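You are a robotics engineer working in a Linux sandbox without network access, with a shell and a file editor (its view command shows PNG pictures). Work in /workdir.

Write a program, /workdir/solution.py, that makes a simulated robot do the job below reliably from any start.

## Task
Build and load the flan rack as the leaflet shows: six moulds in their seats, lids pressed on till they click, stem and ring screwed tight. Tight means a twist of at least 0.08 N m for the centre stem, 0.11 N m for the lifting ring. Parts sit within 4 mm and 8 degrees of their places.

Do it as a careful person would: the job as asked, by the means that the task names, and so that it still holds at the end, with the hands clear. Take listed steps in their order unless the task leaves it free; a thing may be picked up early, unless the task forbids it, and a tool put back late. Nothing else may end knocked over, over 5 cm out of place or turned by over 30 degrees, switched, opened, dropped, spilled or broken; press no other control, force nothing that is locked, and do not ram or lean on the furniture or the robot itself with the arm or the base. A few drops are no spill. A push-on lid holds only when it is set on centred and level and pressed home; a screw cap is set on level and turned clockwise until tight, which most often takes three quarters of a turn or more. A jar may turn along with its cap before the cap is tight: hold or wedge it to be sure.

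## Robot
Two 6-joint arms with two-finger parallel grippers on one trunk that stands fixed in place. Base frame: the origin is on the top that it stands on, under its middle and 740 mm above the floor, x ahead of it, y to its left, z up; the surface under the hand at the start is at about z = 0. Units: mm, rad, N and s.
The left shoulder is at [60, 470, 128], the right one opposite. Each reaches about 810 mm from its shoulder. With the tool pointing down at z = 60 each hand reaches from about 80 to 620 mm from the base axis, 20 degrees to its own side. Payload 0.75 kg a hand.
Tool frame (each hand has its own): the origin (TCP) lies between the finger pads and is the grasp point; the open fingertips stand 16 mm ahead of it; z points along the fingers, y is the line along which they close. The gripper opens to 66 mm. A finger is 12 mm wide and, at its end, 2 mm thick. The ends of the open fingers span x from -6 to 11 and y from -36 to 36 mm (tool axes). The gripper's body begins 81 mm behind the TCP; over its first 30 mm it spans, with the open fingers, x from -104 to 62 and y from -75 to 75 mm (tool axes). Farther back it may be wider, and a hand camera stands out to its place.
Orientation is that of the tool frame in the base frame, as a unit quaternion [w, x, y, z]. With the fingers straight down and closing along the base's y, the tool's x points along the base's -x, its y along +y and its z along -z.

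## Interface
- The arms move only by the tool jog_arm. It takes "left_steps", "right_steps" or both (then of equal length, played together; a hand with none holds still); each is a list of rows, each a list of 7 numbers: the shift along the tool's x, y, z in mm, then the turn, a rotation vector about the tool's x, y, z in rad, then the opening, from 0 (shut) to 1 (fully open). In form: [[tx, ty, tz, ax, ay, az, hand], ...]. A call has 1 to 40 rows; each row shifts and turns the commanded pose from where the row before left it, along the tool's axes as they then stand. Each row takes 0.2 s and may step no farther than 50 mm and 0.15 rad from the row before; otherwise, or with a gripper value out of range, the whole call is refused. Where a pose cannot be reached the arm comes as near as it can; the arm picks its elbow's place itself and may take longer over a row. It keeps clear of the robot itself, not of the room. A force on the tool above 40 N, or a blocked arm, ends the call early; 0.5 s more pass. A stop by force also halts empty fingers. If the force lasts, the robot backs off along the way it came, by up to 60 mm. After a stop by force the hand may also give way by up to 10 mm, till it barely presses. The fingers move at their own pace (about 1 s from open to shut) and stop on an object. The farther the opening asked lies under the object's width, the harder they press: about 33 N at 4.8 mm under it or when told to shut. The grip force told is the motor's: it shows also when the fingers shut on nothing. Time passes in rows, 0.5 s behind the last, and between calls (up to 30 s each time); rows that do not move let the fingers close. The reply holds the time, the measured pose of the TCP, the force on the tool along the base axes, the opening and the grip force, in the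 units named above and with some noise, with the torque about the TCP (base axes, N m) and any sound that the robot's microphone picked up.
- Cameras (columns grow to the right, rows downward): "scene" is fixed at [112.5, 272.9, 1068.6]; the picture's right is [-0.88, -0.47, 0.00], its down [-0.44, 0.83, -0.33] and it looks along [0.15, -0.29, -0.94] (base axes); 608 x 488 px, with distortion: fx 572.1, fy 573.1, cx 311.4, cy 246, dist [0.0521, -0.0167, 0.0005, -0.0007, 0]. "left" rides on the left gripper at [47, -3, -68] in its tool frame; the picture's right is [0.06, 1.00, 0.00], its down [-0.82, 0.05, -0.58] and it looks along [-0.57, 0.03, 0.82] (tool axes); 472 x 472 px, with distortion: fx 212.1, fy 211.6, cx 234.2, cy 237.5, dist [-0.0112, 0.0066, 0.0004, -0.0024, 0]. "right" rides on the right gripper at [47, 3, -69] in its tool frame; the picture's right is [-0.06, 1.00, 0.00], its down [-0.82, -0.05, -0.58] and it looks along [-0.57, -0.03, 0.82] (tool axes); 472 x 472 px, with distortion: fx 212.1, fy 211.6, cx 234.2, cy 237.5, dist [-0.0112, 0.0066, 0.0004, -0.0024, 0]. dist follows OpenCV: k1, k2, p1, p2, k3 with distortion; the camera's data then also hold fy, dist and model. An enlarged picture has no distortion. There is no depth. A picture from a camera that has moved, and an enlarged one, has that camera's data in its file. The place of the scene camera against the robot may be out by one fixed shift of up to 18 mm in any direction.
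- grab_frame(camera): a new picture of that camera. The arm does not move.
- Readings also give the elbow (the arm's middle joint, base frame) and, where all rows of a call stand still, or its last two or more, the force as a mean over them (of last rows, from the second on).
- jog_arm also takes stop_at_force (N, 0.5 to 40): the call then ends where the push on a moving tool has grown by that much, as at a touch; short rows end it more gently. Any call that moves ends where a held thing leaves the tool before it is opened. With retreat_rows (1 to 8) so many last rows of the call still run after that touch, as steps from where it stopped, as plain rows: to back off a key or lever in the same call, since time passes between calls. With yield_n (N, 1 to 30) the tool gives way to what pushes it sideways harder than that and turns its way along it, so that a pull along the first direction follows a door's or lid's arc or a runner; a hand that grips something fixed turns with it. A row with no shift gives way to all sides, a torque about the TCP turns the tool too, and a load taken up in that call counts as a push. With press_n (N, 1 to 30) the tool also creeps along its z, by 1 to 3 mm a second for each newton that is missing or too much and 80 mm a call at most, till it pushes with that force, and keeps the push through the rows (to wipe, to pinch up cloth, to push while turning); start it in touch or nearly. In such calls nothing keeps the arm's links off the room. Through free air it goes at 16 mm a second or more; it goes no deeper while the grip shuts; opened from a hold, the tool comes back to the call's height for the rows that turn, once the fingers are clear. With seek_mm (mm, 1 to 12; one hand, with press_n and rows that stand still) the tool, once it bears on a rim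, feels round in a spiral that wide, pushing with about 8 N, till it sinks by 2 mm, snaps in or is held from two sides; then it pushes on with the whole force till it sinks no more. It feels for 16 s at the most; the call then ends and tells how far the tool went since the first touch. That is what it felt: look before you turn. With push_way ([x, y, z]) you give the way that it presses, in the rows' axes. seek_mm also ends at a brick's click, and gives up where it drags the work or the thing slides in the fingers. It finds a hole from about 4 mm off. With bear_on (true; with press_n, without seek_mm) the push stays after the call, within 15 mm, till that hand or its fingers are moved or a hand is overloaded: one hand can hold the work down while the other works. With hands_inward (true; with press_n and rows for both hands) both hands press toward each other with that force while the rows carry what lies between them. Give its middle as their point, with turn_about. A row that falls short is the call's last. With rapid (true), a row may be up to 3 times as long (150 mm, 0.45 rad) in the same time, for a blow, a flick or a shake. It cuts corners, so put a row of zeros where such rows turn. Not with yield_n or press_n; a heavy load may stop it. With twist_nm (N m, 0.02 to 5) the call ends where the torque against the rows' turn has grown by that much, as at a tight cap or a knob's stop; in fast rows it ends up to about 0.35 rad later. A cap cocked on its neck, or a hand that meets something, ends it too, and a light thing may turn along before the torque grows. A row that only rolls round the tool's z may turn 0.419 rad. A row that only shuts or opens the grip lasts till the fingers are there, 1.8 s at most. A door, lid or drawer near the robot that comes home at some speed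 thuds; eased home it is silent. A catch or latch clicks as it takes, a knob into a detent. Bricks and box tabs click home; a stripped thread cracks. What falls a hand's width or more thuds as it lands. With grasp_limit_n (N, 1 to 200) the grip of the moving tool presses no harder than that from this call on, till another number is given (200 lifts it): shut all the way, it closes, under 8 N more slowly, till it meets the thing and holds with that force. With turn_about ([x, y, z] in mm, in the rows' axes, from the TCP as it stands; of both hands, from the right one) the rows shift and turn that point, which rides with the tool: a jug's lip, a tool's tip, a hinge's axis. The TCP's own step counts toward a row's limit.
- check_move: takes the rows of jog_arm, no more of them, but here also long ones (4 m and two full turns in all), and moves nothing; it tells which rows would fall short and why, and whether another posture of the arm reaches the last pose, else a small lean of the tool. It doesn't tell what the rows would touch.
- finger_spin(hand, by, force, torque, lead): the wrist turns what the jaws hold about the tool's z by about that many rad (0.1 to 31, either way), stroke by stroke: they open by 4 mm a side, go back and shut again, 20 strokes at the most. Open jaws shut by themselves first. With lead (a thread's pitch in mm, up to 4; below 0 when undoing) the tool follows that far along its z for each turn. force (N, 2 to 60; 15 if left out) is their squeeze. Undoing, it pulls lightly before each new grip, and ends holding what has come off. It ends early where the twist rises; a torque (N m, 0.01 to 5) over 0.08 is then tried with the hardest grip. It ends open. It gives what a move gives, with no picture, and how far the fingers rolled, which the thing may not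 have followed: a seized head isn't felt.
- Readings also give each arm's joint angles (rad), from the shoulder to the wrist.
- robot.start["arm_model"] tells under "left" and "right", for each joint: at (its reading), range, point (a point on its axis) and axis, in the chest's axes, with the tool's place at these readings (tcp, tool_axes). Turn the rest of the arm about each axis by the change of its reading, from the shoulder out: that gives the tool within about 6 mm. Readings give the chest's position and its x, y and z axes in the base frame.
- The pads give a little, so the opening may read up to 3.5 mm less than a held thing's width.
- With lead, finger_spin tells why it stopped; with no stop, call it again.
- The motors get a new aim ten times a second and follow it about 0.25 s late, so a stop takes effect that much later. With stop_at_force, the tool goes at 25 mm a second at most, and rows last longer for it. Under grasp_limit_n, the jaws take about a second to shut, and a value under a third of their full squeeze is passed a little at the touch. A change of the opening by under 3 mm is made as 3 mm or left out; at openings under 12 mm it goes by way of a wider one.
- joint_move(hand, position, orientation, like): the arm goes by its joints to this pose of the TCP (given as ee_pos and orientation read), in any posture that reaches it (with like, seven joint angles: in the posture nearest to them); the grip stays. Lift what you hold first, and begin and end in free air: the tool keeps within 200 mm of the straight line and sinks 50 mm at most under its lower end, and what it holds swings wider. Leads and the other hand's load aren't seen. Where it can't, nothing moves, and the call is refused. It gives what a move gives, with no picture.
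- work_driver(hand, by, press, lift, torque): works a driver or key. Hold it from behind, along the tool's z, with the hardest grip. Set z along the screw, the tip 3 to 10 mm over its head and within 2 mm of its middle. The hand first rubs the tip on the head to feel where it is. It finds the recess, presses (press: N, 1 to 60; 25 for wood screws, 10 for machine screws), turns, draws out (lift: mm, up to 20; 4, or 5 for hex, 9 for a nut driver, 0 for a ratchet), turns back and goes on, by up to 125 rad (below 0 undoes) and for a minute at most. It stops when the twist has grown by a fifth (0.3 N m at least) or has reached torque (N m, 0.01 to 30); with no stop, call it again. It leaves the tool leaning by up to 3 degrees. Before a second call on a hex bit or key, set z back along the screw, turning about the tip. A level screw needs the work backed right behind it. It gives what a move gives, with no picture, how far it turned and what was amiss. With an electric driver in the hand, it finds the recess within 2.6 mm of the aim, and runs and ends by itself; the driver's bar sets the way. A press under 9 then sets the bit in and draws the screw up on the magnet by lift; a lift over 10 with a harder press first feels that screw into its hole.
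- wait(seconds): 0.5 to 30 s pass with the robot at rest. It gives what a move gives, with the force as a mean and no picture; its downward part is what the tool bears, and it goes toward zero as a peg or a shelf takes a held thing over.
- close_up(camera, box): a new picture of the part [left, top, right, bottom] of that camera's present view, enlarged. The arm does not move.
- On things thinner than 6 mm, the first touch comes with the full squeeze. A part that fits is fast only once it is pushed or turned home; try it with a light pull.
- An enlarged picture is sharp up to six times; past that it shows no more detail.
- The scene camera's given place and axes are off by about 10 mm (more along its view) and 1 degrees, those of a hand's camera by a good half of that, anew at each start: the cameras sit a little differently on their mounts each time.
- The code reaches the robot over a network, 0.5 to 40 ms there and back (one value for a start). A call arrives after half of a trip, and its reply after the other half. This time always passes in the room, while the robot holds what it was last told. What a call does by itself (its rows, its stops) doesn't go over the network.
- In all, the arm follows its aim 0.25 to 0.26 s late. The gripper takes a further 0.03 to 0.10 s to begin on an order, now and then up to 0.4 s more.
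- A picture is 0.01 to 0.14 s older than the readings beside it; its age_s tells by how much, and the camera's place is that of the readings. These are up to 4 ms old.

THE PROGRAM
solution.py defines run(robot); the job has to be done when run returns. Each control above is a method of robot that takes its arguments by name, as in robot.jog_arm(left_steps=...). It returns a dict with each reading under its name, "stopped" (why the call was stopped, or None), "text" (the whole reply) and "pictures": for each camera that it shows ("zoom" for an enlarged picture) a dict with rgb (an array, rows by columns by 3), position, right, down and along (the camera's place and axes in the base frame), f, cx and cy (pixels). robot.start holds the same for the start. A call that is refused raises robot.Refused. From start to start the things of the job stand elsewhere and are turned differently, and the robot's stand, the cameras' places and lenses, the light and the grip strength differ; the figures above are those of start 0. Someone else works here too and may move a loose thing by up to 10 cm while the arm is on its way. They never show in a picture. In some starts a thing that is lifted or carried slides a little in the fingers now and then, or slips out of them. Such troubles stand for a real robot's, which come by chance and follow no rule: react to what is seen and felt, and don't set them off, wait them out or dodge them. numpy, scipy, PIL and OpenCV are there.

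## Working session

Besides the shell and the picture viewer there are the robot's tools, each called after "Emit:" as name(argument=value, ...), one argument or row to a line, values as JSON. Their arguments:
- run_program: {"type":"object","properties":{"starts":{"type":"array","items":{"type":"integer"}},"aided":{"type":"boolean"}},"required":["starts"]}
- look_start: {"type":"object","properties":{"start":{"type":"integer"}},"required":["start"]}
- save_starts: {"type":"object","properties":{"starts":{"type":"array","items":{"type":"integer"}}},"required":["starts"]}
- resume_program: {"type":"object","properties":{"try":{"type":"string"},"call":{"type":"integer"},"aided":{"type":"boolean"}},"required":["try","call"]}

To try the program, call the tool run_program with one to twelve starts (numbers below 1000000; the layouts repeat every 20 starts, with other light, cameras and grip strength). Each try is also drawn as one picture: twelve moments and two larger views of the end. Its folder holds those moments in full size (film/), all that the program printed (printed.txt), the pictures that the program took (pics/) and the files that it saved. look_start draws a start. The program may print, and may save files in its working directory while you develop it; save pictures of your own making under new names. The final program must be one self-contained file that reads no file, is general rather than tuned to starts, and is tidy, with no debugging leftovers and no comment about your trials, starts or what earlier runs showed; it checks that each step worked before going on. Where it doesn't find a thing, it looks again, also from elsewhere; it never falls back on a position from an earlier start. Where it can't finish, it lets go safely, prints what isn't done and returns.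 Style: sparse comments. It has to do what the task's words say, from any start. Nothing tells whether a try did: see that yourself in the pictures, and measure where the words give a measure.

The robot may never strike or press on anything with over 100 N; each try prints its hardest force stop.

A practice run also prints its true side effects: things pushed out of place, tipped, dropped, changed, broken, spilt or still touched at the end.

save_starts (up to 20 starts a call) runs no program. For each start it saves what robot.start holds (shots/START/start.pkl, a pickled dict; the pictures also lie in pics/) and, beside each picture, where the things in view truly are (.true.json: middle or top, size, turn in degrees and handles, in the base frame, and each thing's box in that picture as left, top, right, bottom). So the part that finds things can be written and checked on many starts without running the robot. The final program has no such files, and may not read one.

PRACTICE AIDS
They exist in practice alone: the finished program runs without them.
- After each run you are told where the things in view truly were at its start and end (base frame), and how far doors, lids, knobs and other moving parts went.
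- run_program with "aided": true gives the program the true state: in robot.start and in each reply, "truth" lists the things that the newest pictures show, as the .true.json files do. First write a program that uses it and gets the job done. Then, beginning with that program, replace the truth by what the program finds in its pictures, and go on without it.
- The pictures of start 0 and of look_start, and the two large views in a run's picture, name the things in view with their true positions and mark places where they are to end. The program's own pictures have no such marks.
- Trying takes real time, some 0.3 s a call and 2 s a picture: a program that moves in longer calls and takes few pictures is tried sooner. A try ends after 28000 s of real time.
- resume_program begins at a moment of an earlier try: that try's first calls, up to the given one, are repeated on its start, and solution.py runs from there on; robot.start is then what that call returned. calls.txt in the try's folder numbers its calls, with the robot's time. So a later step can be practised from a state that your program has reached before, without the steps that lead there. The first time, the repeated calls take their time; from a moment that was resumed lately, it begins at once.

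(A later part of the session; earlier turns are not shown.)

```bash
cd /workdir; ls; ls src runs; wc -l src/*.py; cat build.sh; cat harness.py; cat solution.py
```

```text
__pycache__
build.sh
core.py
dev.py
harness.py
kin0.py
lib0.py
mont.py
pics
runs
shots
solution.py
src
start0
tmp
vis0.py
viz.py
runs:
002_start2
003_start0
003_start2
003_start3
003_start5
004_start0
004_start14
004_start2
004_start5
005_start14
006_start0
006_start1
007_start0
007_start1
008_start10
008_start12
008_start13
008_start18
008_start5
008_start7
009_start10
010_start10
010_start5
011_start5

src:
a_base.py
b_shape.py
c_parts.py
d_see.py
e_find.py
f_chain.py
g_arm.py
h_cell.py
i_hands.py
j_job.py
  100 src/a_base.py
  124 src/b_shape.py
   51 src/c_parts.py
  152 src/d_see.py
  144 src/e_find.py
  105 src/f_chain.py
  157 src/g_arm.py
  146 src/h_cell.py
   87 src/i_hands.py
  113 src/j_job.py
 1179 total
#!/bin/bash
cd /workdir; cat src/[a-z]_*.py > core.py
import sys; sys.path.insert(0,'/workdir')
import core, pickle, time, traceback, os, copy
from core import *
np.set_printoptions(precision=1,suppress=True,linewidth=200,floatmode='fixed')
LOG=open('log.txt','w',buffering=1);N=[0];T=[0]
def log(*a): print(f'{N[0]:4d}',*a,file=LOG)
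class Spy:
    def __init__(s,r): s._r=r;s.start=r.start;s.Refused=r.Refused
    def __getattr__(s,n):
        f=getattr(s._r,n)
        def g(**k):
            N[0]+=1;r=f(**k)
            if 't' in r:T[0]=r['t']
            if n not in('grab_frame','close_up'):
                h=k.get('hand') or ('left' if 'left_steps' in k else 'right')
                extra=[l for l in r['text'].split('\n') if not l.startswith(('t:','left_','right_','chest','left joints','right joints'))]
                o={a:b for a,b in k.items() if not a.endswith('_steps')}
                if extra or o or r['stopped']: log('  >',n,o,r.get(h+'_ee_pos'),r.get(h+'_ft_force'),r.get(h+'_wrist_torque'),r.get(h+'_opening'),' | '.join(extra)[:400])
            return r
        return g
def ps(p): return f'{p.p} t{p.tilt/DEG:.1f} y{p.yaw/DEG:.0f}'
LAST=[]
_fit=core.fit_shape
def fit_spy(shape,guess,views,*a,**k):
    f=_fit(shape,guess,views,*a,**k);LAST.append((shape,f,views));del LAST[:-4];return f
core.fit_shape=fit_spy
os.makedirs('ov',exist_ok=True)
def draw(thing,view,tag):
    im=view.rgb.astype(np.uint8).copy()
    for q in outline(thing.shape,thing.pose,view,5)[1]: cv2.circle(im,(int(round(q[0]*8)),int(round(q[1]*8))),6,(0,255,0),-1,shift=3)
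    cv2.putText(im,f'{N[0]} {tag} {thing.shape.name}',(5,20),0,.6,(255,0,255),2);cv2.imwrite(f'ov/{N[0]:04d}_{tag}_{thing.shape.name.split()[0]}.jpg',im[...,::-1])
def hook(cls,name,after=None,before=None):
    f=getattr(cls,name)
    def g(s,*a,**k):
        c=before(s,*a,**k) if before else None
        r=f(s,*a,**k)
        if after: after(s,r,c,*a,**k)
        return r
    setattr(cls,name,g)
def a_refit(s,r,c,thing,views,*a,**k):
    f=LAST[-1][1];d=f.pose.minus(c);log('refit',thing.shape.name,r,f'{f.score:.2f}/{f.count}',ps(f.pose),'moved',d[:3],d[3:]/DEG);draw(thing,LAST[-1][2][0],'fit')
hook(Worker,'refit',a_refit,lambda s,t,*a,**k:t.pose)
def a_held(s,r,c,arm,*a,**k):
    t=arm.held;d=t.local.minus(c);log('held',t.shape.name,r,[f'{l[1].score:.2f}/{l[1].count}' for l in LAST[-2:]],'pad',t.local(UP*GRIPS[t.shape][0]),'axis',t.local.axis[:2]/DEG,'moved',d[:3],'open',arm.opening);draw(t,LAST[-1][2][0],'held')
hook(Worker,'refit_held',a_held,lambda s,arm,*a,**k:arm.held.local)
def a_lower(s,r,c,goal,*a,**k):
    d=s.pose.minus(goal);log('lower',s.side,goal.p,'miss',d[:3],d[3:]/DEG)
hook(Arm,'lower',a_lower)
hook(Table,'travel',lambda s,r,c,arm,goal,*a,**k:log('travel',arm.side,ps(goal),'miss',arm.pose.p-goal.p,f'room {s.gauge(arm)(arm.pose):.0f} t={T[0]:.0f}'))
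hook(Job,'survey',lambda s,r,c,arm,*a,**k:log('survey',arm.side,*[f'\n      {t.shape.name} {ps(t.pose)}' for t in s.things if t.shape in STOCK[arm.side] and not t.carrier]))
hook(Chain,'calibrate',lambda s,r,c,*a,**k:log('calib',r[0].p,r[1].sum(),len(r[1]),s.errors*np.r_[[57.3]*9,[1]*6,[57.3]*3]))
SH={k:v for k,v in vars(core).items() if isinstance(v,Shape)}
class P(pickle.Pickler):
    def persistent_id(s,o):
        if isinstance(o,Spy):return 'robot'
        if isinstance(o,Shape):return [k for k,v in SH.items() if v is o][0]
class U(pickle.Unpickler):
    def persistent_load(s,k): return s.robot if k=='robot' else SH[k]
def save(job,name):
    job.left.jog([np.zeros(6)])
    with open(f'ck_{name}.pkl','wb') as f:P(f).dump((N[0],job))
    log('CHECKPOINT',name,f't={T[0]:.0f}')
def load(robot,path):
    u=U(open('/workdir/runs/'+path,'rb'));u.robot=Spy(robot);N[0],job=u.load();return job
def guarded(f):
    def run(robot):
        try:f(robot)
        except Exception:
            e=traceback.format_exc();log(e);print(e[-400:])
    return run
import sys; sys.path.insert(0,'/workdir')
from harness import *
@guarded
def run(robot):
    job=Job(Spy(robot));job.prepare();save(job,'prepared')
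    job.centre_base();save(job,'centred')
```

```bash
cd /workdir; cat src/a_*.py src/b_*.py src/c_*.py
```

```text
"""Builds and loads the flan rack, guided by the two hand cameras."""
import copy
import itertools

import cv2
import numpy as np
from scipy.optimize import least_squares
from scipy.spatial import ConvexHull
from scipy.spatial.transform import Rotation

cv2.setNumThreads(1)
UP = np.array([0.0, 0.0, 1.0])
DEG = np.pi / 180
TURN = 2 * np.pi
norm = np.linalg.norm


class Trouble(Exception):
    """A step did not work."""


# ---------------------------------------------------------------- geometry

def unit(v):
    return v / (norm(v, axis=-1, keepdims=True) + 1e-12)


def skew(v):
    return np.array([[0, -v[2], v[1]], [v[2], 0, -v[0]], [-v[1], v[0], 0]])


def rot(v):
    return cv2.Rodrigues(np.array(v, float))[0]


def rotvec(R):
    return Rotation.from_matrix(R).as_rotvec()


def swing(a, b):
    """The shortest rotation that takes direction a to direction b."""
    axis = np.cross(a, b)
    return rot(unit(axis) * np.arctan2(norm(axis), np.dot(a, b)))


def wrap(angle, period=TURN):
    return (angle + period / 2) % period - period / 2


def heading(angle):
    return np.array([np.cos(angle), np.sin(angle), 0.0])


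def bearing(v):
    return np.arctan2(v[1], v[0])


def apart(a, b):
    return np.hypot(a[0] - b[0], a[1] - b[1])


class Pose:
    def __init__(self, p=(0, 0, 0), R=None):
        self.p = np.array(p, float)
        self.R = np.eye(3) if R is None else R

    def __matmul__(self, other):
        return Pose(self.p + self.R @ other.p, self.R @ other.R)

    def __call__(self, points):
        return np.asarray(points, float) @ self.R.T + self.p

    def __add__(self, shift):
        return Pose(self.p + shift, self.R)

    @property
    def inv(self):
        return Pose(-self.R.T @ self.p, self.R.T)

    @property
    def axis(self):
        return self.R[:, 2]

    @property
    def tilt(self):
        return np.arccos(np.clip(self.R[2, 2], -1, 1))

    @property
    def yaw(self):
        return np.arctan2(self.R[1, 0] - self.R[0, 1], self.R[0, 0] + self.R[1, 1])

    def moved(self, x):
        return Pose(self.p + x[:3], rot(x[3:]) @ self.R)

    def minus(self, other):
        return np.r_[self.p - other.p, rotvec(self.R @ other.R.T)]


def level(p, yaw=0.0):
    return Pose(p, rot(UP * yaw))


# ---------------------------------------------------------------- shapes

class Shape:
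    """Turned bodies (centre, profile of radius and height) and perhaps a wire loop."""

    def __init__(self, name, bodies, loop=None, colour=None):
        self.name, self.loop, self.colour = name, loop, colour
        rings, walls = [], []
        for centre, profile in bodies:
            corners = np.array(profile, float)
            normals = unit(np.diff(corners, axis=0)[:, ::-1] * [1, -1])
            for i, (a, b) in enumerate(zip(corners, corners[1:])):
                walls.append([*centre, *a, *b, *normals[i]])
            for i, corner in enumerate(corners):
                before, after = normals[max(i - 1, 0)], normals[min(i, len(normals) - 1)]
                if corner[0] > 0 and (before @ after < 0.995 or i in (0, len(normals))):
                    rings.append([*centre, *corner, *unit(before + after)])
        self.rings, self.walls = np.array(rings), np.array(walls)
        self.radius = (np.hypot(self.rings[:, 0], self.rings[:, 1]) + self.rings[:, 2]).max()
        self.height = self.rings[:, 3].max()
        cloud = [r * heading(a) + [cx, cy, z]
                 for cx, cy, r0, z0, r1, z1, _, _ in walls
                 for r, z in np.linspace((r0, z0), (r1, z1), 2 + int(np.hypot(r1 - r0, z1 - z0) / 9))[1:]
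                 for a in np.linspace(0, TURN, 6 + int(r * 0.7), endpoint=False)]
        if loop:
            self.radius, self.height = loop[1] + loop[2], sum(loop)
            cloud += [self.radius * heading(a)[[0, 2, 1]] + loop[0] * UP for a in np.linspace(0, TURN, 16)]
        self.cloud = np.unique(np.round(cloud, 1), axis=0)

    def middle(self, pose):
        return pose(UP * self.height / 2)

    def hides(self, points, eye):
        """Which points this shape hides from the eye, all in the shape's own frame."""
        cx, cy, r0, z0, r1, z1 = self.walls[:, :6].T
        d = eye - points
        x, y, z = points[:, :1] - cx, points[:, 1:2] - cy, points[:, 2:]
        dx, dy, dz = d[:, :1], d[:, 1:2], d[:, 2:] + 1e-9
        flat = z0 == z1
        t = (z0 - z) / dz
        r = np.hypot(x + t * dx, y + t * dy)
        hit = flat & (t > 0) & (t < 1) & ((r - r0) * (r - r1) < 0)
        k = (r1 - r0) / np.where(flat, 1, z1 - z0)
        r = r0 + k * (z - z0)
        a = dx * dx + dy * dy - (k * dz) ** 2 + 1e-9
        b = x * dx + y * dy - r * k * dz
        square = b * b - a * (x * x + y * y - r * r)
        for sign in (-1, 1):
            t = (sign * np.sqrt(np.abs(square)) - b) / a
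            at = z + t * dz
            hit |= ~flat & (square > 0) & (t > 0) & (t < 1) & ((at - z0) * (at - z1) < 0)
        hit = hit.any(1)
        if self.loop:
            height, big, small = self.loop
            ray = points[:, None] + unit(d)[:, None] * np.arange(1.0, 40, 1.5)[:, None]
            off = np.hypot(np.hypot(ray[..., 0], ray[..., 2] - height) - big, ray[..., 1])
            hit |= (off < small - 0.1).any(1)
        return hit

    def edges(self, eye, pitch):
        """Points and tangents of the creases and outlines that the eye can see."""
        found = []
        for cx, cy, r, z, nr, nz in self.rings:
            count = int(np.clip(TURN * r / pitch, 10, 110))
            a = (np.arange(count) + 0.37) * TURN / count
            out = np.c_[np.cos(a), np.sin(a), 0 * a]
            found.append((r * out + [cx, cy, z], np.c_[-out[:, 1], out[:, 0], 0 * a], nr * out + nz * UP))
        for cx, cy, r0, z0, r1, z1, nr, nz in self.walls:
            if abs(z1 - z0) < 3 or nr < 0.5:
                continue
            to = eye - [cx, cy, z0]
            cosine = (r0 - nz / nr * to[2]) / (np.hypot(to[0], to[1]) + 1e-9)
            if abs(cosine) > 0.98:
                continue
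            count = max(2, int(abs(z1 - z0) / pitch))
            s = (np.arange(count)[:, None] + 0.5) / count
            for sign in (-1, 1):
                out = heading(bearing(to) + sign * np.arccos(cosine))
                along = (r1 - r0) * out + (z1 - z0) * UP
                found.append((r0 * out + [cx, cy, z0] + s * along, unit(along) + 0 * s, nr * out + nz * UP + 0 * s))
        if self.loop:
            height, big, small = self.loop
            a = np.linspace(-2.3, 2.3, max(12, int(4.6 * big / pitch)))
            middle = np.c_[big * np.sin(a), 0 * a, height + big * np.cos(a)]
            along = np.c_[np.cos(a), 0 * a, -np.sin(a)]
            out = unit(np.cross(along, eye - middle))
            found += [(middle + small * out, along, out), (middle - small * out, along, -out)]
        points, tangents, normals = (np.vstack(part) for part in zip(*found))
        seen = ~self.hides(points + 0.15 * normals, eye)
        return points[seen], tangents[seen]


class Fingers:
    """The two fingers at a given opening, in the tool's frame."""
    radius, height = 30, 0
    corners = np.array([(-1.4, -0.2, 14.9), (8.4, -0.2, 14.9), (8.4, 2, 14.9), (-1.4, 2, 14.9), (-24.7, 6.4, -52),
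                        (19.3, 24.2, -37), (-25, 25, -52), (27, 6.4, -50), (27, 25, -50), (-18, 24, -35)])

    def __init__(self, opening):
        self.sides = [(self.corners + [0, opening / 2, 0]) * [1, sign, 1] for sign in (-1, 1)]
        self.faces = [ConvexHull(side).equations for side in self.sides]

    @staticmethod
    def colour(c):
        return c.max(-1) < 110

    def hides(self, points, eye):
        hit = np.zeros(len(points), bool)
        for faces in self.faces:
            outside = points @ faces[:, :3].T + faces[:, 3] - 0.7
            rate = (eye - points) @ faces[:, :3].T + 1e-9
            t = -outside / rate
            hit |= np.where(rate < 0, t, 0).max(1).clip(0) < np.where(rate > 0, t, 1).min(1)
        return hit

    def edges(self, eye, pitch):
        found = []
        for side in self.sides:
            for a, b, end, count in ((0, 1, 1, 12), (0, 4, 0.35, 24), (2, 5, 0.4, 24)):
                s = np.linspace(0.1, 0.9, count)[:, None] * end
                found.append((side[a] + s * (side[b] - side[a]), unit(side[b] - side[a]) + 0 * s))
        return tuple(np.vstack(part) for part in zip(*found))


def thirds(radius, phase=0.0):
    return [radius * heading(phase + k * TURN / 3) for k in range(3)]


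def is_blue(c):
    return c[..., 2] - 0.6 * c[..., 0] - 0.4 * c[..., 1] > 0.06 * (c.sum(-1) + 30)


def is_red(c):
    return c[..., 0] - c[..., 1] > np.maximum(35, 3 * (c[..., 1] - c[..., 2]))


def is_metal(c):
    return (np.ptp(c, axis=-1) < 0.33 * c.max(-1)) & (c.max(-1) > 65)


def is_black(c):
    return (c.max(-1) < 85) & (np.ptp(c, axis=-1) < 22)


def is_brass(c):
    return (c[..., 2] < 0.5 * c[..., 1]) & (c[..., 1] > 0.62 * c[..., 0])


def seat_bodies(z):
    return [(c[:2], [(25.5, z), (25.5, z + 5), (23.3, z + 5), (22.1, z + 3.8), (22.1, z)]) for c in SEATS]


PEGS, SEATS = thirds(69.0), thirds(47.0, np.pi / 3)
AXIS = (0, 0)
BASE = Shape("footed rack",
             [(AXIS, [(0, 9.8), (80.9, 9.8), (80.9, 16), (0, 16)]),
              (AXIS, [(2.8, 16), (2.8, 27), (1.8, 28), (0, 28)])]
             + [(c[:2], [(3.5, 16), (3.5, 28.9), (2.4, 30), (0, 30)]) for c in PEGS] + seat_bodies(16),
             colour=is_blue)
UPPER = Shape("upper rack",
              [(AXIS, [(5.9, 0), (80.9, 0), (80.9, 4), (11, 4), (11, 24), (5.9, 24), (5.9, 0)])]
              + [(c[:2], [(4.5, 4), (4.5, 0)]) for c in PEGS] + seat_bodies(4),
              colour=is_blue)
MOULD = Shape("mould", [(AXIS, [(0, 0), (19.8, 0), (20.8, 1), (20.8, 6), (26, 32), (26, 40), (23, 40), (23, 32),
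                                (18, 5.2), (0, 5.2)])], colour=is_metal)
LID = Shape("lid", [(AXIS, [(0, 0), (29.5, 0), (29.5, 8.8), (7, 8.8), (7, 19.8), (5.6, 21.2), (0, 21.2)])],
            colour=is_red)
PILLAR = Shape("pillar", [(AXIS, [(0, 0), (7, 0), (7, 68), (3.5, 68), (3.5, 75.9), (2.4, 77), (0, 77)])],
               colour=is_metal)
SLEEVE = Shape("sleeve", [(AXIS, [(0, 0), (9.2, 0), (9.2, 34), (5.8, 34), (5.8, 0)])], colour=is_black)
STEM = Shape("stem", [(AXIS, [(0, 0), (6.7, 0), (6.7, 66), (4.8, 66), (4.8, 124.3), (3.8, 125.4), (2.8, 125.4),
                              (2.8, 134.5), (1.8, 135.5), (0, 135.5)])], colour=is_metal)
RING = Shape("ring", [(AXIS, [(4.2, 0), (11, 0), (11, 15.5), (0, 15.5)])], loop=(31.2, 17, 2.9), colour=is_brass)
```

```bash
cd /workdir; cat src/d_*.py src/e_*.py
```

```text
# ---------------------------------------------------------------- pictures

class View:
    """A picture, with the camera's pose in the frame in which things are sought."""

    def __init__(self, picture, pose=None):
        self.rgb = np.asarray(picture["rgb"], np.float32)
        self.size = np.array(self.rgb.shape[1::-1])
        self.f = np.array([picture["f"], picture.get("fy", picture["f"])], float)
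        self.c = np.array([picture["cx"], picture["cy"]], float)
        self.dist = np.array(picture.get("dist", np.zeros(5)), float)
        axes = np.array([picture[k] for k in ("right", "down", "along")], float).T
        self.told = Pose(picture["position"], Rotation.from_matrix(axes).as_matrix())
        self.pose = pose or self.told
        self.blockers, self.field = [], None

    def warp(self, u):
        x, y = u[..., 0], u[..., 1]
        k1, k2, p1, p2, k3 = self.dist
        r = np.minimum(x * x + y * y, 4)
        return np.stack([x * k + 2 * p1 * x * y + p2 * (r + 2 * x * x),
                         y * k + p1 * (r + 2 * y * y) + 2 * p2 * x * y], -1)

    def project(self, points):
        q = (points - self.pose.p) @ self.pose.R
        u = np.clip(q[..., :2] / np.maximum(q[..., 2:], 1e-3), -3, 3)
        return self.warp(u) * self.f + self.c

    def ray(self, pixels):
        warped = (np.asarray(pixels, float) - self.c) / self.f
        u = warped.copy()
        for _ in range(5):
            u += warped - self.warp(u)
        return unit(np.concatenate([u, np.ones_like(u[..., :1])], -1) @ self.pose.R.T)

    def at_height(self, pixels, z):
        ray = self.ray(pixels)
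        return self.pose.p + ray * (z - self.pose.p[2]) / np.minimum(ray[..., 2:], -1e-3)

    def colours(self, points):
        return sample(self.rgb, self.project(points)[None])[0]

    def inside(self, pixels, margin=3):
        return ((pixels > margin) & (pixels < self.size - 1 - margin)).all(-1)

    def shows(self, points):
        seen = self.inside(self.project(points))
        for shape, pose in self.blockers:
            if seen.any():
                back = pose.inv
                seen[seen] = ~shape.hides(back(points[seen]), back(self.pose.p))
        return seen


def sample(image, pixels):
    x, y = (pixels[..., k].astype(np.float32) for k in range(2))
    return cv2.remap(image, x, y, cv2.INTER_LINEAR, borderMode=cv2.BORDER_REPLICATE)


def outline(shape, pose, view, spacing):
    """The shape's visible edge points with their pixels, normals and pixel motion per pose change."""
    eye = pose.inv(view.pose.p)
    scale = view.f[0] / norm(eye - UP * shape.height / 2)
    pitch = max(spacing / scale, (shape.radius + shape.height / 2) / 30)
    points, tangents = shape.edges(eye, pitch)
    points, tangents = pose(points), tangents @ pose.R.T
    seen = view.shows(points)
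    points, tangents = points[seen], tangents[seen]
    pixels = view.project(points)
    shift = np.stack([view.project(points + 0.01 * e) - pixels for e in np.eye(3)], -1) / 0.01
    along = unit(np.einsum("nij,nj->ni", shift, tangents))
    motion = np.concatenate([shift, np.cross((points - pose.p)[:, None], shift)], -1)
    return points, pixels, along[:, ::-1] * [1, -1], motion


def steps_across(view, pixels, normals, reach, colour=None, count=5):
    """The strongest colour steps across each edge point: their offsets and weights."""
    s = np.arange(-np.ceil(reach) - 3, np.ceil(reach) + 3.01, 0.5)
    line = pixels[:, None] + s[:, None] * normals[:, None]
    along = normals[:, None, ::-1] * [1, -1]
    values = sum(sample(view.rgb, line + k * along) for k in (-2, -1, 0, 1, 2)) / 5
    values = cv2.GaussianBlur(values, (5, 1), 1.0)
    slope = norm(values[:, 3:] - values[:, :-3], axis=2)
    a, b, c = slope[:, 1:-3], slope[:, 2:-2], slope[:, 3:-1]
    offset = s[2:-5] + 0.75 + 0.25 * np.clip((a - c) / (a - 2 * b + c - 1e-6), -1, 1)
    weight = np.where((b > a) & (b >= c), b ** 2 / (b ** 2 + 10 ** 2) * (0.7 + 0.3 * b / (b + 40)), 0)
    if colour:
        tinted = colour(values)
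        weight *= np.where(tinted[:, :-7] | tinted[:, 7:], 1, 0.2)
    best = np.argsort(-weight, axis=1)[:, :count]
    return np.take_along_axis(offset, best, 1), np.take_along_axis(weight, best, 1)


def match(shifts, offsets, weights, width):
    fit = weights / (1 + ((offsets - shifts[:, None]) / width) ** 2) ** 2
    rows, best = np.arange(len(fit)), fit.argmax(1)
    return offsets[rows, best], fit[rows, best]


def settle(x, slopes, offsets, weights, widths, stiffness, pull):
    for width in widths:
        goal, fit = match(slopes @ x, offsets, weights, width)
        gain = slopes.T * fit / (width ** 2 * 2)
        x = np.linalg.solve(gain @ slopes + stiffness, gain @ goal + pull)
    return x


class Fit:
    def __init__(self, pose, score=0.0, count=0, information=None):
        self.pose, self.score, self.count, self.information = pose, score, count, information


def doubt(pose, frame, spread):
    """The covariance of a pose that may slide along and turn about the axes of a frame."""
    lever = np.block([[frame.R, -skew(pose.p - frame.p) @ frame.R], [np.zeros((3, 3)), frame.R]])
    return lever * np.square(spread) @ lever.T


def fit_shape(shape, guess, views, spread, reaches=(6, 3, 2), start=None):
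    """Fits a shape's edges to pictures. spread: how far off the guess may be, in mm and rad."""
    spread = np.asarray(spread, float)
    stiffness = np.diag(spread ** -2.0) if spread.ndim == 1 else np.linalg.inv(spread)
    pose = start or guess
    for reach in reaches:
        rows = []
        for view in views:
            _, pixels, normals, motion = outline(shape, pose, view, 5)
            if len(pixels):
                offsets, weights = steps_across(view, pixels, normals, reach, shape.colour)
                rows.append((np.einsum("ni,nij->nj", normals, motion), offsets, weights))
        if sum(len(row[0]) for row in rows) < 12:
            return Fit(pose)
        slopes, offsets, weights = (np.vstack(part) for part in zip(*rows))
        pull = stiffness @ guess.minus(pose)
        widths = [reach / 2, reach / 3, reach / 4, 0.8, 0.7, 0.7]
        starts = [np.zeros(6)]
        if reach > 2:
            blur = np.linalg.inv(slopes.T @ slopes / len(slopes) / (reach / 4) ** 2 + stiffness)
            trials = np.random.default_rng(0).standard_normal((200, 6)) @ np.linalg.cholesky(blur).T
            few = slice(None, None, 1 + len(slopes) // 150)
            miss = offsets[few] - (trials @ slopes[few].T)[..., None]
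            merit = (weights[few] / (1 + (miss / (reach / 5)) ** 2)).max(2).sum(1)
            starts += list(trials[np.argsort(-merit)[:5]])
        ends = [settle(x, slopes, offsets, weights, widths[k > 0:], stiffness, pull) for k, x in enumerate(starts)]
        merits = [match(slopes @ x, offsets, weights, 1.2)[1].sum() - 0.5 * x @ stiffness @ x + pull @ x for x in ends]
        x = ends[int(np.argmax(merits))]
        pose = pose.moved(x)
    fit = match(slopes @ x, offsets, weights, 1.5)[1]
    return Fit(pose, fit.mean(), len(fit), (slopes.T * fit) @ slopes / 2)


# ---------------------------------------------------------------- finding things

def quick_score(shape, pose, view):
    _, pixels, normals, _ = outline(shape, pose, view, 7)
    if len(pixels) < 12:
        return 0.0
    return match(np.zeros(len(pixels)), *steps_across(view, pixels, normals, 3, shape.colour), 2.5)[1].mean()


def find_racks(view):
    """Both racks' poses from their blue rims, which needs only a rough camera pose."""
    blue = is_blue(cv2.GaussianBlur(view.rgb, (0, 0), 1.0)).astype(np.uint8)
    found = {}
    for contour in cv2.findContours(blue, cv2.RETR_EXTERNAL, cv2.CHAIN_APPROX_NONE)[0]:
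        if cv2.contourArea(contour) < 2500:
            continue
        pixels = contour[::2, 0].astype(float)
        rim = view.at_height(pixels, 14)
        inward = unit(np.cross(UP, np.roll(rim, -4, 0) - np.roll(rim, 4, 0)))
        votes = rim + BASE.radius * inward
        free = view.inside(pixels) & (norm(rim - view.pose.p, axis=1) < 600)
        for _ in range(2):
            close = (norm(votes[:, None] - votes, axis=2) < 20) & free & free[:, None]
            chosen = close[close.sum(1).argmax()]
            if chosen.sum() < 30:
                break
            free &= ~chosen
            plate = fit_rim(view, pixels[chosen], votes[chosen].mean(0))
            fits = {}
            for shape, top in ((BASE, 16), (UPPER, 4)):
                guesses = [plate @ level(-top * UP, yaw) for yaw in np.arange(0, 120, 8) * DEG]
                guess = max(guesses, key=lambda pose: quick_score(shape, pose, view))
                fits[shape] = fit_shape(shape, guess, [view], [5, 5, 8, 0.06, 0.06, 0.08], (8, 5, 3, 2))
            pins = fits[BASE].pose(np.array([0 * UP, *PEGS]) + 26 * UP)
            bright = (view.colours(pins).min(1) > 100) & view.shows(pins)
            shape = BASE if fits[BASE].score + 0.03 * (bright.sum() - 1.5) > fits[UPPER].score else UPPER
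            if fits[shape].score > max(0.33, found.get(shape, Fit(None)).score) and fits[shape].count > 150:
                found[shape] = fits[shape]
    return found


def fit_rim(view, pixels, centre):
    rays = view.ray(pixels)

    def misses(x):
        plate = Pose(centre).moved(np.r_[x, 0])
        eye, d = plate.inv(view.pose.p), rays @ plate.R
        return np.r_[norm(eye[:2] - d[:, :2] * eye[2] / d[:, 2:], axis=1) - BASE.radius, x[2] / 8, x[3:] / 0.05]

    x = least_squares(misses, np.zeros(5), loss="cauchy", f_scale=2, x_scale=[1, 1, 1, 0.01, 0.01], max_nfev=20).x
    return Pose(centre).moved(np.r_[x, 0])


def edge_field(view):
    """Each pixel's edge direction as a double-angle vector, about as long for faint edges as for strong ones."""
    if view.field is None:
        smooth = cv2.GaussianBlur(view.rgb, (0, 0), 0.9)
        gx, gy = (cv2.Sobel(smooth, -1, k, 1 - k, scale=1 / 8) for k in (1, 0))
        xx, xy, yy = (gx * gx).sum(2), (gx * gy).sum(2), (gy * gy).sum(2)
        view.field = cv2.GaussianBlur(np.dstack([xx - yy, 2 * xy]) / (xx + yy + 9)[..., None], (0, 0), 1.0)
    return view.field


def hunt(shape, views, centre, reach, rests, count=1):
    """The likeliest places within reach of centre for a shape that lies in one of the rests (poses at the origin)."""
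    tile = np.stack([*np.meshgrid(np.arange(-19.0, 20, 2), np.arange(-19.0, 20, 2)), np.zeros((20, 20))], -1).reshape(-1, 3)
    spans = [40 * (np.arange(n) - (n - 1) / 2) for n in np.ceil(np.broadcast_to(reach, 2) / 20)]
    found = []
    for x, y, rest in itertools.product(*spans, rests):
        pose = rest + [centre[0] + x, centre[1] + y, 0]
        total, weight = 0, 0
        for view in views:
            if not view.inside(view.project(shape.middle(pose)), -20):
                continue
            points, _, normals, _ = outline(shape, pose, view, 6)
            if len(points) < 8:
                continue
            few = slice(None, None, 1 + len(points) // 50)
            nx, ny = normals[few].T
            field = sample(edge_field(view), view.project(points[few] + tile[:, None]))
            share = np.sqrt(len(points))
            total = total + share * (field[..., 0] * (nx * nx - ny * ny) + field[..., 1] * 2 * nx * ny).mean(1)
            weight += share
        if weight:
            found.append((total.max() / (weight + 8), pose + tile[total.argmax()]))
    return distinct([pose for _, pose in sorted(found, key=lambda item: -item[0])], shape)[:count]


def distinct(poses, shape):
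    kept = []
    for pose in poses:
        if all(apart(pose.p, other.p) > shape.radius or pose.axis @ other.axis < 0.9 for other in kept):
            kept.append(pose)
    return kept


def colour_spots(shape, views, centre, reach, count):
    """Places on the table where a small patch of the shape's colour stands alone."""
    xs, ys = (np.arange(c - r, c + r, 3.0) for c, r in zip(centre, np.broadcast_to(reach, 2)))
    grid = np.stack([*np.meshgrid(xs, ys), np.full((len(ys), len(xs)), 14.0)], -1)
    hits, looks = 0.0, 0.5
    for view in views:
        seen = view.shows(grid.reshape(-1, 3)).reshape(grid.shape[:2])
        hits = hits + seen * shape.colour(sample(view.rgb, view.project(grid)))
        looks = looks + seen
    share = (hits / looks).astype(np.float32)
    merit = cv2.GaussianBlur(share, (0, 0), 3) - 1.5 * cv2.GaussianBlur(share, (0, 0), 12)
    peaks = (merit == cv2.dilate(merit, np.ones((15, 15)))) & (merit > 0.02)
    return list(grid[peaks][np.argsort(-merit[peaks])[:count]])


def lying(shape, count):
    """The shape on its side, turned all round, with its middle over the origin."""
    girth = shape.rings[:, 2].max()
    turns = [rot(UP * yaw) @ rot([np.pi / 2, 0, 0]) for yaw in np.arange(count) * TURN / count]
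    return [Pose((girth + 5) * UP - R[:, 2] * shape.height / 2, R) for R in turns]


def detect(shape, views, centre, reach, count, fallen=False):
    """Fits of the shape in a region, the best first."""
    standing = [Pose(), Pose(8 * UP)]
    if shape in (BASE, UPPER):
        guesses = [fits[shape].pose for fits in map(find_racks, views) if shape in fits]
    elif shape in (RING, SLEEVE):
        guesses = [pose for spot in colour_spots(shape, views, centre, reach, 3)
                   for pose in hunt(shape, views, spot, 20, lying(shape, 24) + standing, 3)]
    else:
        guesses = hunt(shape, views, centre, reach, standing, count + 3)
        if fallen:
            others = [Pose((shape.height + 4) * UP, rot([np.pi, 0, 0]))] if shape in (LID, MOULD) else []
            guesses += hunt(shape, views, centre, reach, others + lying(shape, 24) * (shape is not LID), count + 3)
    fits = []
    for guess in guesses:
        tip = 0.03 if guess.tilt < 0.01 and shape in (PILLAR, STEM, SLEEVE) else 0.15
        spread = doubt(guess, Pose(shape.middle(guess)), [3, 3, 3, tip, tip, 0.15])
        fits.append(fit_shape(shape, guess, views, spread, (7, 4, 2)))
    kept = []
    for fit in sorted(fits, key=lambda fit: -fit.score * fit.count / (fit.count + 15)):
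        if fit.score > 0.24 and all(apart(shape.middle(fit.pose), shape.middle(other.pose)) > 1.6 * shape.radius
                                    for other in kept):
            kept.append(fit)
    return kept[:count]
```

```bash
cd /workdir; cat src/f_*.py src/g_*.py
```

```text
# ---------------------------------------------------------------- kinematics

JOINTS = [0, 1, 3, 4, 5, 6]
# How far off the readings may be: joint zeros, sag, foot, camera place and camera axes.
ERROR_SPREAD = np.r_[1.0 * DEG, 0.5 * DEG, 0.5 * DEG, [2.5 * DEG] * 3, [0.4 * DEG] * 3, 8, 8, 4, [4] * 3, [0.5 * DEG] * 3]
SIGHTING_SPREAD = np.array([0.25, 0.25, 0.3, 0.003, 0.003, 0.002])


def reported_pose(reading, side):
    w, x, y, z = reading[side + "_orientation"]
    return Pose(reading[side + "_ee_pos"], Rotation.from_quat([x, y, z, w]).as_matrix())


class Chain:
    """One arm's geometry, as the readings have it and with the errors that calibration finds."""

    def __init__(self, start, side):
        model = start["arm_model"][side]
        chest = np.array(start["chest position"], float)
        self.home = np.array(model["at"])[JOINTS]
        self.limits = np.array(model["range"])[JOINTS]
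        self.points = np.array(model["point"])[JOINTS] + chest
        self.axes = unit(np.array(model["axis"])[JOINTS])
        self.tool = Pose(model["tcp"] + chest, Rotation.from_matrix(np.array(model["tool_axes"]).T).as_matrix())
        self.shoulder = self.points[1]
        self.lens = View(start["pictures"][side])
        self.told_mount = self.tool.inv @ self.lens.told
        self.errors = np.zeros(len(ERROR_SPREAD))

    def told(self, q):
        """The tool's pose as the readings would give it, and its motion per joint."""
        R, p = np.eye(3), np.zeros(3)
        axes, points = np.zeros((6, 3)), np.zeros((6, 3))
        for i in range(6):
            axes[i], points[i] = R @ self.axes[i], R @ self.points[i] + p
            turn = rot(axes[i] * (q[i] - self.home[i]))
            R, p = turn @ R, turn @ (p - points[i]) + points[i]
        tool = Pose(p, R) @ self.tool
        return tool, np.vstack([np.cross(axes, tool.p - points).T, axes.T])

    def true(self, q, errors=None):
        errors = self.errors if errors is None else errors
        bent = q + errors[:6]
        bent[[1, 2, 4]] -= errors[6:9] * self.told(q)[1][2, [1, 2, 4]] / 500
        tool, motion = self.told(bent)
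        return tool + errors[9:12], motion

    def mount(self, errors=None):
        return self.told_mount.moved((self.errors if errors is None else errors)[12:])

    def refine(self, pose, q):
        """Sharpens the coarse joint readings with the finer reading of the pose."""
        told, motion = self.told(q)
        weighted = motion.T * ([1 / 0.05 ** 2] * 3 + [1 / 0.0005 ** 2] * 3)
        return q + np.linalg.solve(weighted @ motion + np.eye(6) / 0.003 ** 2, weighted @ pose.minus(told))

    def solve(self, goal, q):
        for _ in range(16):
            pose, motion = self.true(q)
            miss = goal.minus(pose)
            if norm(miss[:3]) < 0.01 and norm(miss[3:]) < 5e-5:
                return q
            step = np.linalg.solve(motion + 1e-9 * np.eye(6), miss)
            q = q + step * min(1, 0.4 / np.abs(step).max())
        return None

    def reach(self, goal, margin=1):
        """Joint angles for a true pose, with the elbow up and room to spare, or None."""
        if norm(goal.p - 200 * goal.axis - self.shoulder) > 630:
            return None
        turn = wrap(bearing(goal.p - 200 * goal.axis - self.shoulder) - bearing(self.tool.p - self.shoulder))
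        q = np.array([self.home[0] + turn * self.axes[0][2], 0.3, 1.2, 0, 1.4, 0])
        seed = self.true(q)[0]
        q[5] = rotvec(goal.R.T @ (swing(seed.axis, goal.axis) @ seed.R))[2] * -1
        q = self.solve(goal, q)
        if q is None:
            return None
        q[5] = wrap(q[5])
        spare = np.r_[q - self.limits[:, 0], self.limits[:, 1] - q, q[2] - 0.3, 1.9 - abs(q[3]), q[4] - 0.15]
        return q if spare.min() > 0.02 + 0.1 * margin else None

    def calibrate(self, sightings, fingers, known=None):
        """Finds the errors from the footed rack's and the fingers' poses in the camera; gives the rack's pose."""
        first = known or self.true(sightings[0][0])[0] @ self.mount() @ sightings[0][1]
        turns = [(self.true(q)[0] @ self.mount() @ seen).yaw - first.yaw for q, seen in sightings]
        turns = [turn - wrap(turn, TURN / 3) for turn in turns]

        def rack(x, turn=0.0):
            return level([*(first.p[:2] + x[:2]), 0], first.yaw + x[2] / 100 + turn)

        def misses(x):
            errors = x[3:] * ERROR_SPREAD
            mount = self.mount(errors)
            views = [(self.true(q, errors)[0] @ mount @ seen).minus(rack(x, turn)) / SIGHTING_SPREAD
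                     for (q, seen), turn in zip(sightings, turns)]
            grip = (mount @ fingers).minus(Pose()) / [0.25, 0.2, 0.3, 0.02, 0.02, 0.004]
            return np.r_[np.ravel(views), grip, x[3:], x[:3] / (0.5 if known else 100)]

        x = least_squares(misses, np.r_[np.zeros(3), self.errors / ERROR_SPREAD], max_nfev=4).x
        best = least_squares(misses, x, loss="cauchy", f_scale=3, max_nfev=12)
        self.errors = best.x[3:] * ERROR_SPREAD
        fitting = np.abs(best.fun[:6 * len(sightings)]).reshape(-1, 6).max(1) < 6
        return rack(best.x), fitting


# ---------------------------------------------------------------- one arm

FULL_OPENING = 66.0
PLAY = np.array([10, 24, 16, 10, 10, 12]) / 1000  # the farthest that a free joint trails its aim


def pointing(yaw, lean=0.0):
    """Fingers down, the camera facing along yaw, and the fingertips swung that way by lean."""
    return rot(UP * yaw) @ rot([0, np.pi - lean, 0])


class Arm:
    def __init__(self, robot, side):
        self.robot, self.side = robot, side
        self.chain = Chain(robot.start, side)
        self.read(robot.start)
        self.aim = self.q.copy()
        self.trail = np.zeros(6)
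        self.grip = FULL_OPENING
        self.held = None

    def read(self, reading):
        side = self.side
        self.q = self.chain.refine(reported_pose(reading, side), np.array(reading[side + "_joint angles"])[JOINTS])
        self.opening = reading[side + "_opening"]

    @property
    def pose(self):
        return self.chain.true(self.q)[0]

    def eye(self, pose):
        """The view, without a new picture, that the camera would have from a pose of the tool."""
        view = copy.copy(self.chain.lens)
        view.pose, view.blockers = pose @ self.chain.mount(), [(Fingers(self.opening), pose)]
        return view

    def look(self, points=None):
        """A picture; if points are given, an enlarged one that holds them."""
        if points is None:
            return self.take(self.robot.grab_frame(camera=self.side)["pictures"][self.side])
        view = self.eye(self.pose)
        pixels = view.project(points).clip(0, view.size - 1)
        half = np.clip(np.ptp(pixels, axis=0).max() / 2 + 14, 45, view.size.min() / 2 - 1)
        middle = np.clip((pixels.min(0) + pixels.max(0)) / 2, half, view.size - 1 - half)
        return self.zoom([*(middle - half), *(middle + half)])

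    def zoom(self, box):
        return self.take(self.robot.close_up(camera=self.side, box=[int(v) for v in box])["pictures"]["zoom"])

    def take(self, picture):
        view = View(picture)
        self.q = self.chain.refine(view.told @ self.chain.told_mount.inv, self.q)
        view.pose, view.blockers = self.pose @ self.chain.mount(), [(Fingers(self.opening), self.pose)]
        return view

    def viewpoint(self, target, yaw, lean, distance, off=12 * DEG):
        """The tool pose from which the target shows that far off the fingers' direction."""
        R = pointing(yaw, lean)
        return Pose(target - R @ (self.chain.mount().p + distance * np.array([-np.sin(off), 0, np.cos(off)])), R)

    def jog(self, steps, **options):
        grip = float(np.clip(self.grip / FULL_OPENING, 0, 1))
        reply = self.robot.jog_arm(**{self.side + "_steps": [[*map(float, step), grip] for step in steps]}, **options)
        self.read(reply)
        if reply["stopped"] or "press_n" in options:
            self.aim = self.q.copy()
        return reply

    def follow(self, aims, **options):
        """Plays joint aims as rows, none of them longer than a row may be."""
        steps, last = [], self.aim
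        for aim in aims:
            step = self.chain.told(aim)[0].minus(self.chain.told(last)[0])
            count = int(max(norm(step[:3]) / 46, norm(step[3:]) / 0.135, np.abs(aim - last).max() / 0.25)) + 1
            poses = [self.chain.told(q)[0] for q in np.linspace(last, aim, count + 1)]
            steps += [(a.inv @ b).minus(Pose()) for a, b in zip(poses, poses[1:])]
            last = aim
        self.aim = last
        for first in range(0, len(steps), 40):
            reply = self.jog(steps[first:first + 40], **options)
            if reply["stopped"]:
                break
        return reply

    def line(self, a, b, speed):
        """Joint angles along a straight way of the tool from a to b, eased at both ends, or None."""
        start, end = self.chain.true(a)[0], self.chain.true(b)[0]
        bend = rotvec(swing(start.axis, end.axis))
        roll = abs(b[5] - a[5] - (b[0] - a[0]))
        count = int(max(norm(end.p - start.p) / speed, np.hypot(norm(bend), roll) / 0.125)) + 2
        ease = np.minimum(np.minimum(np.arange(count), np.arange(count)[::-1]) + 1, 2)
        q, way = a, []
        for s in np.cumsum(ease)[:-1] / ease.sum():
            now = self.chain.true(q)[0]
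            goal = Pose(start.p + s * (end.p - start.p), swing(now.axis, rot(s * bend) @ start.axis) @ now.R)
            q = self.chain.solve(goal, q)
            if q is None:
                return None
            q = np.r_[q[:5], a[5] + s * (b[5] - a[5])]
            way.append(q)
        return way + [b]

    def plan(self, goals, speed=35):
        way = [self.q]
        for goal in goals:
            q = self.chain.reach(goal)
            line = None if q is None else self.line(way[-1], q, speed)
            if line is None:
                return None
            way += line
        return way[1:]

    def move(self, way):
        if way is None:
            raise Trouble(f"the {self.side} arm can't get there")
        reply = self.follow(way + way[-1:])
        if reply["stopped"]:
            raise Trouble(f"the {self.side} arm was stopped: {reply['stopped']}")
        self.aim = self.q + np.clip(self.aim - self.q, -PLAY, PLAY)

    def go(self, *goals, speed=35):
        self.move(self.plan(goals, speed))

    def lower(self, goal, along=UP, rise=15, swerve=6, learn=True):
        """Comes down onto a pose in the same manner each time, so that friction leaves the same trail to allow for."""
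        side = swerve * np.cross(UP, heading(bearing(goal.p - self.chain.shoulder)))
        shifts = [rise * along + side] * 2 + [(rise - 4) * along + side / 2]
        shifts += [height * along for height in [*np.arange(rise - 8, 5, -4), 5, 3, 1.5, 0, 0] if height <= rise - 8]
        q, aims = self.chain.reach(goal, margin=0), []
        for shift in shifts:
            q = None if q is None else self.chain.solve(goal + shift, q)
            if q is None:
                raise Trouble(f"the {self.side} arm can't get there")
            aims.append(q + self.trail)
        self.follow(aims)
        if learn:
            self.trail = np.clip(self.aim - self.q, -1.5 * PLAY, 1.5 * PLAY)

    def shift(self, move, speed=4, **options):
        """Shifts the aim in a straight line."""
        start, q, aims = self.chain.true(self.aim)[0], self.aim, []
        for s in np.linspace(0, 1, int(norm(move) / speed) + 2)[1:]:
            q = self.chain.solve(start + s * move, q)
            if q is None:
                break
            aims.append(q)
        return self.follow(aims or [self.aim], **options)

    def relax(self):
        """Takes most of the push off the joints."""
        self.follow([self.q + 0.2 * (self.aim - self.q)])

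    def set_grip(self, width, **options):
        self.grip = width
        return self.jog([np.zeros(6)], **options)
```

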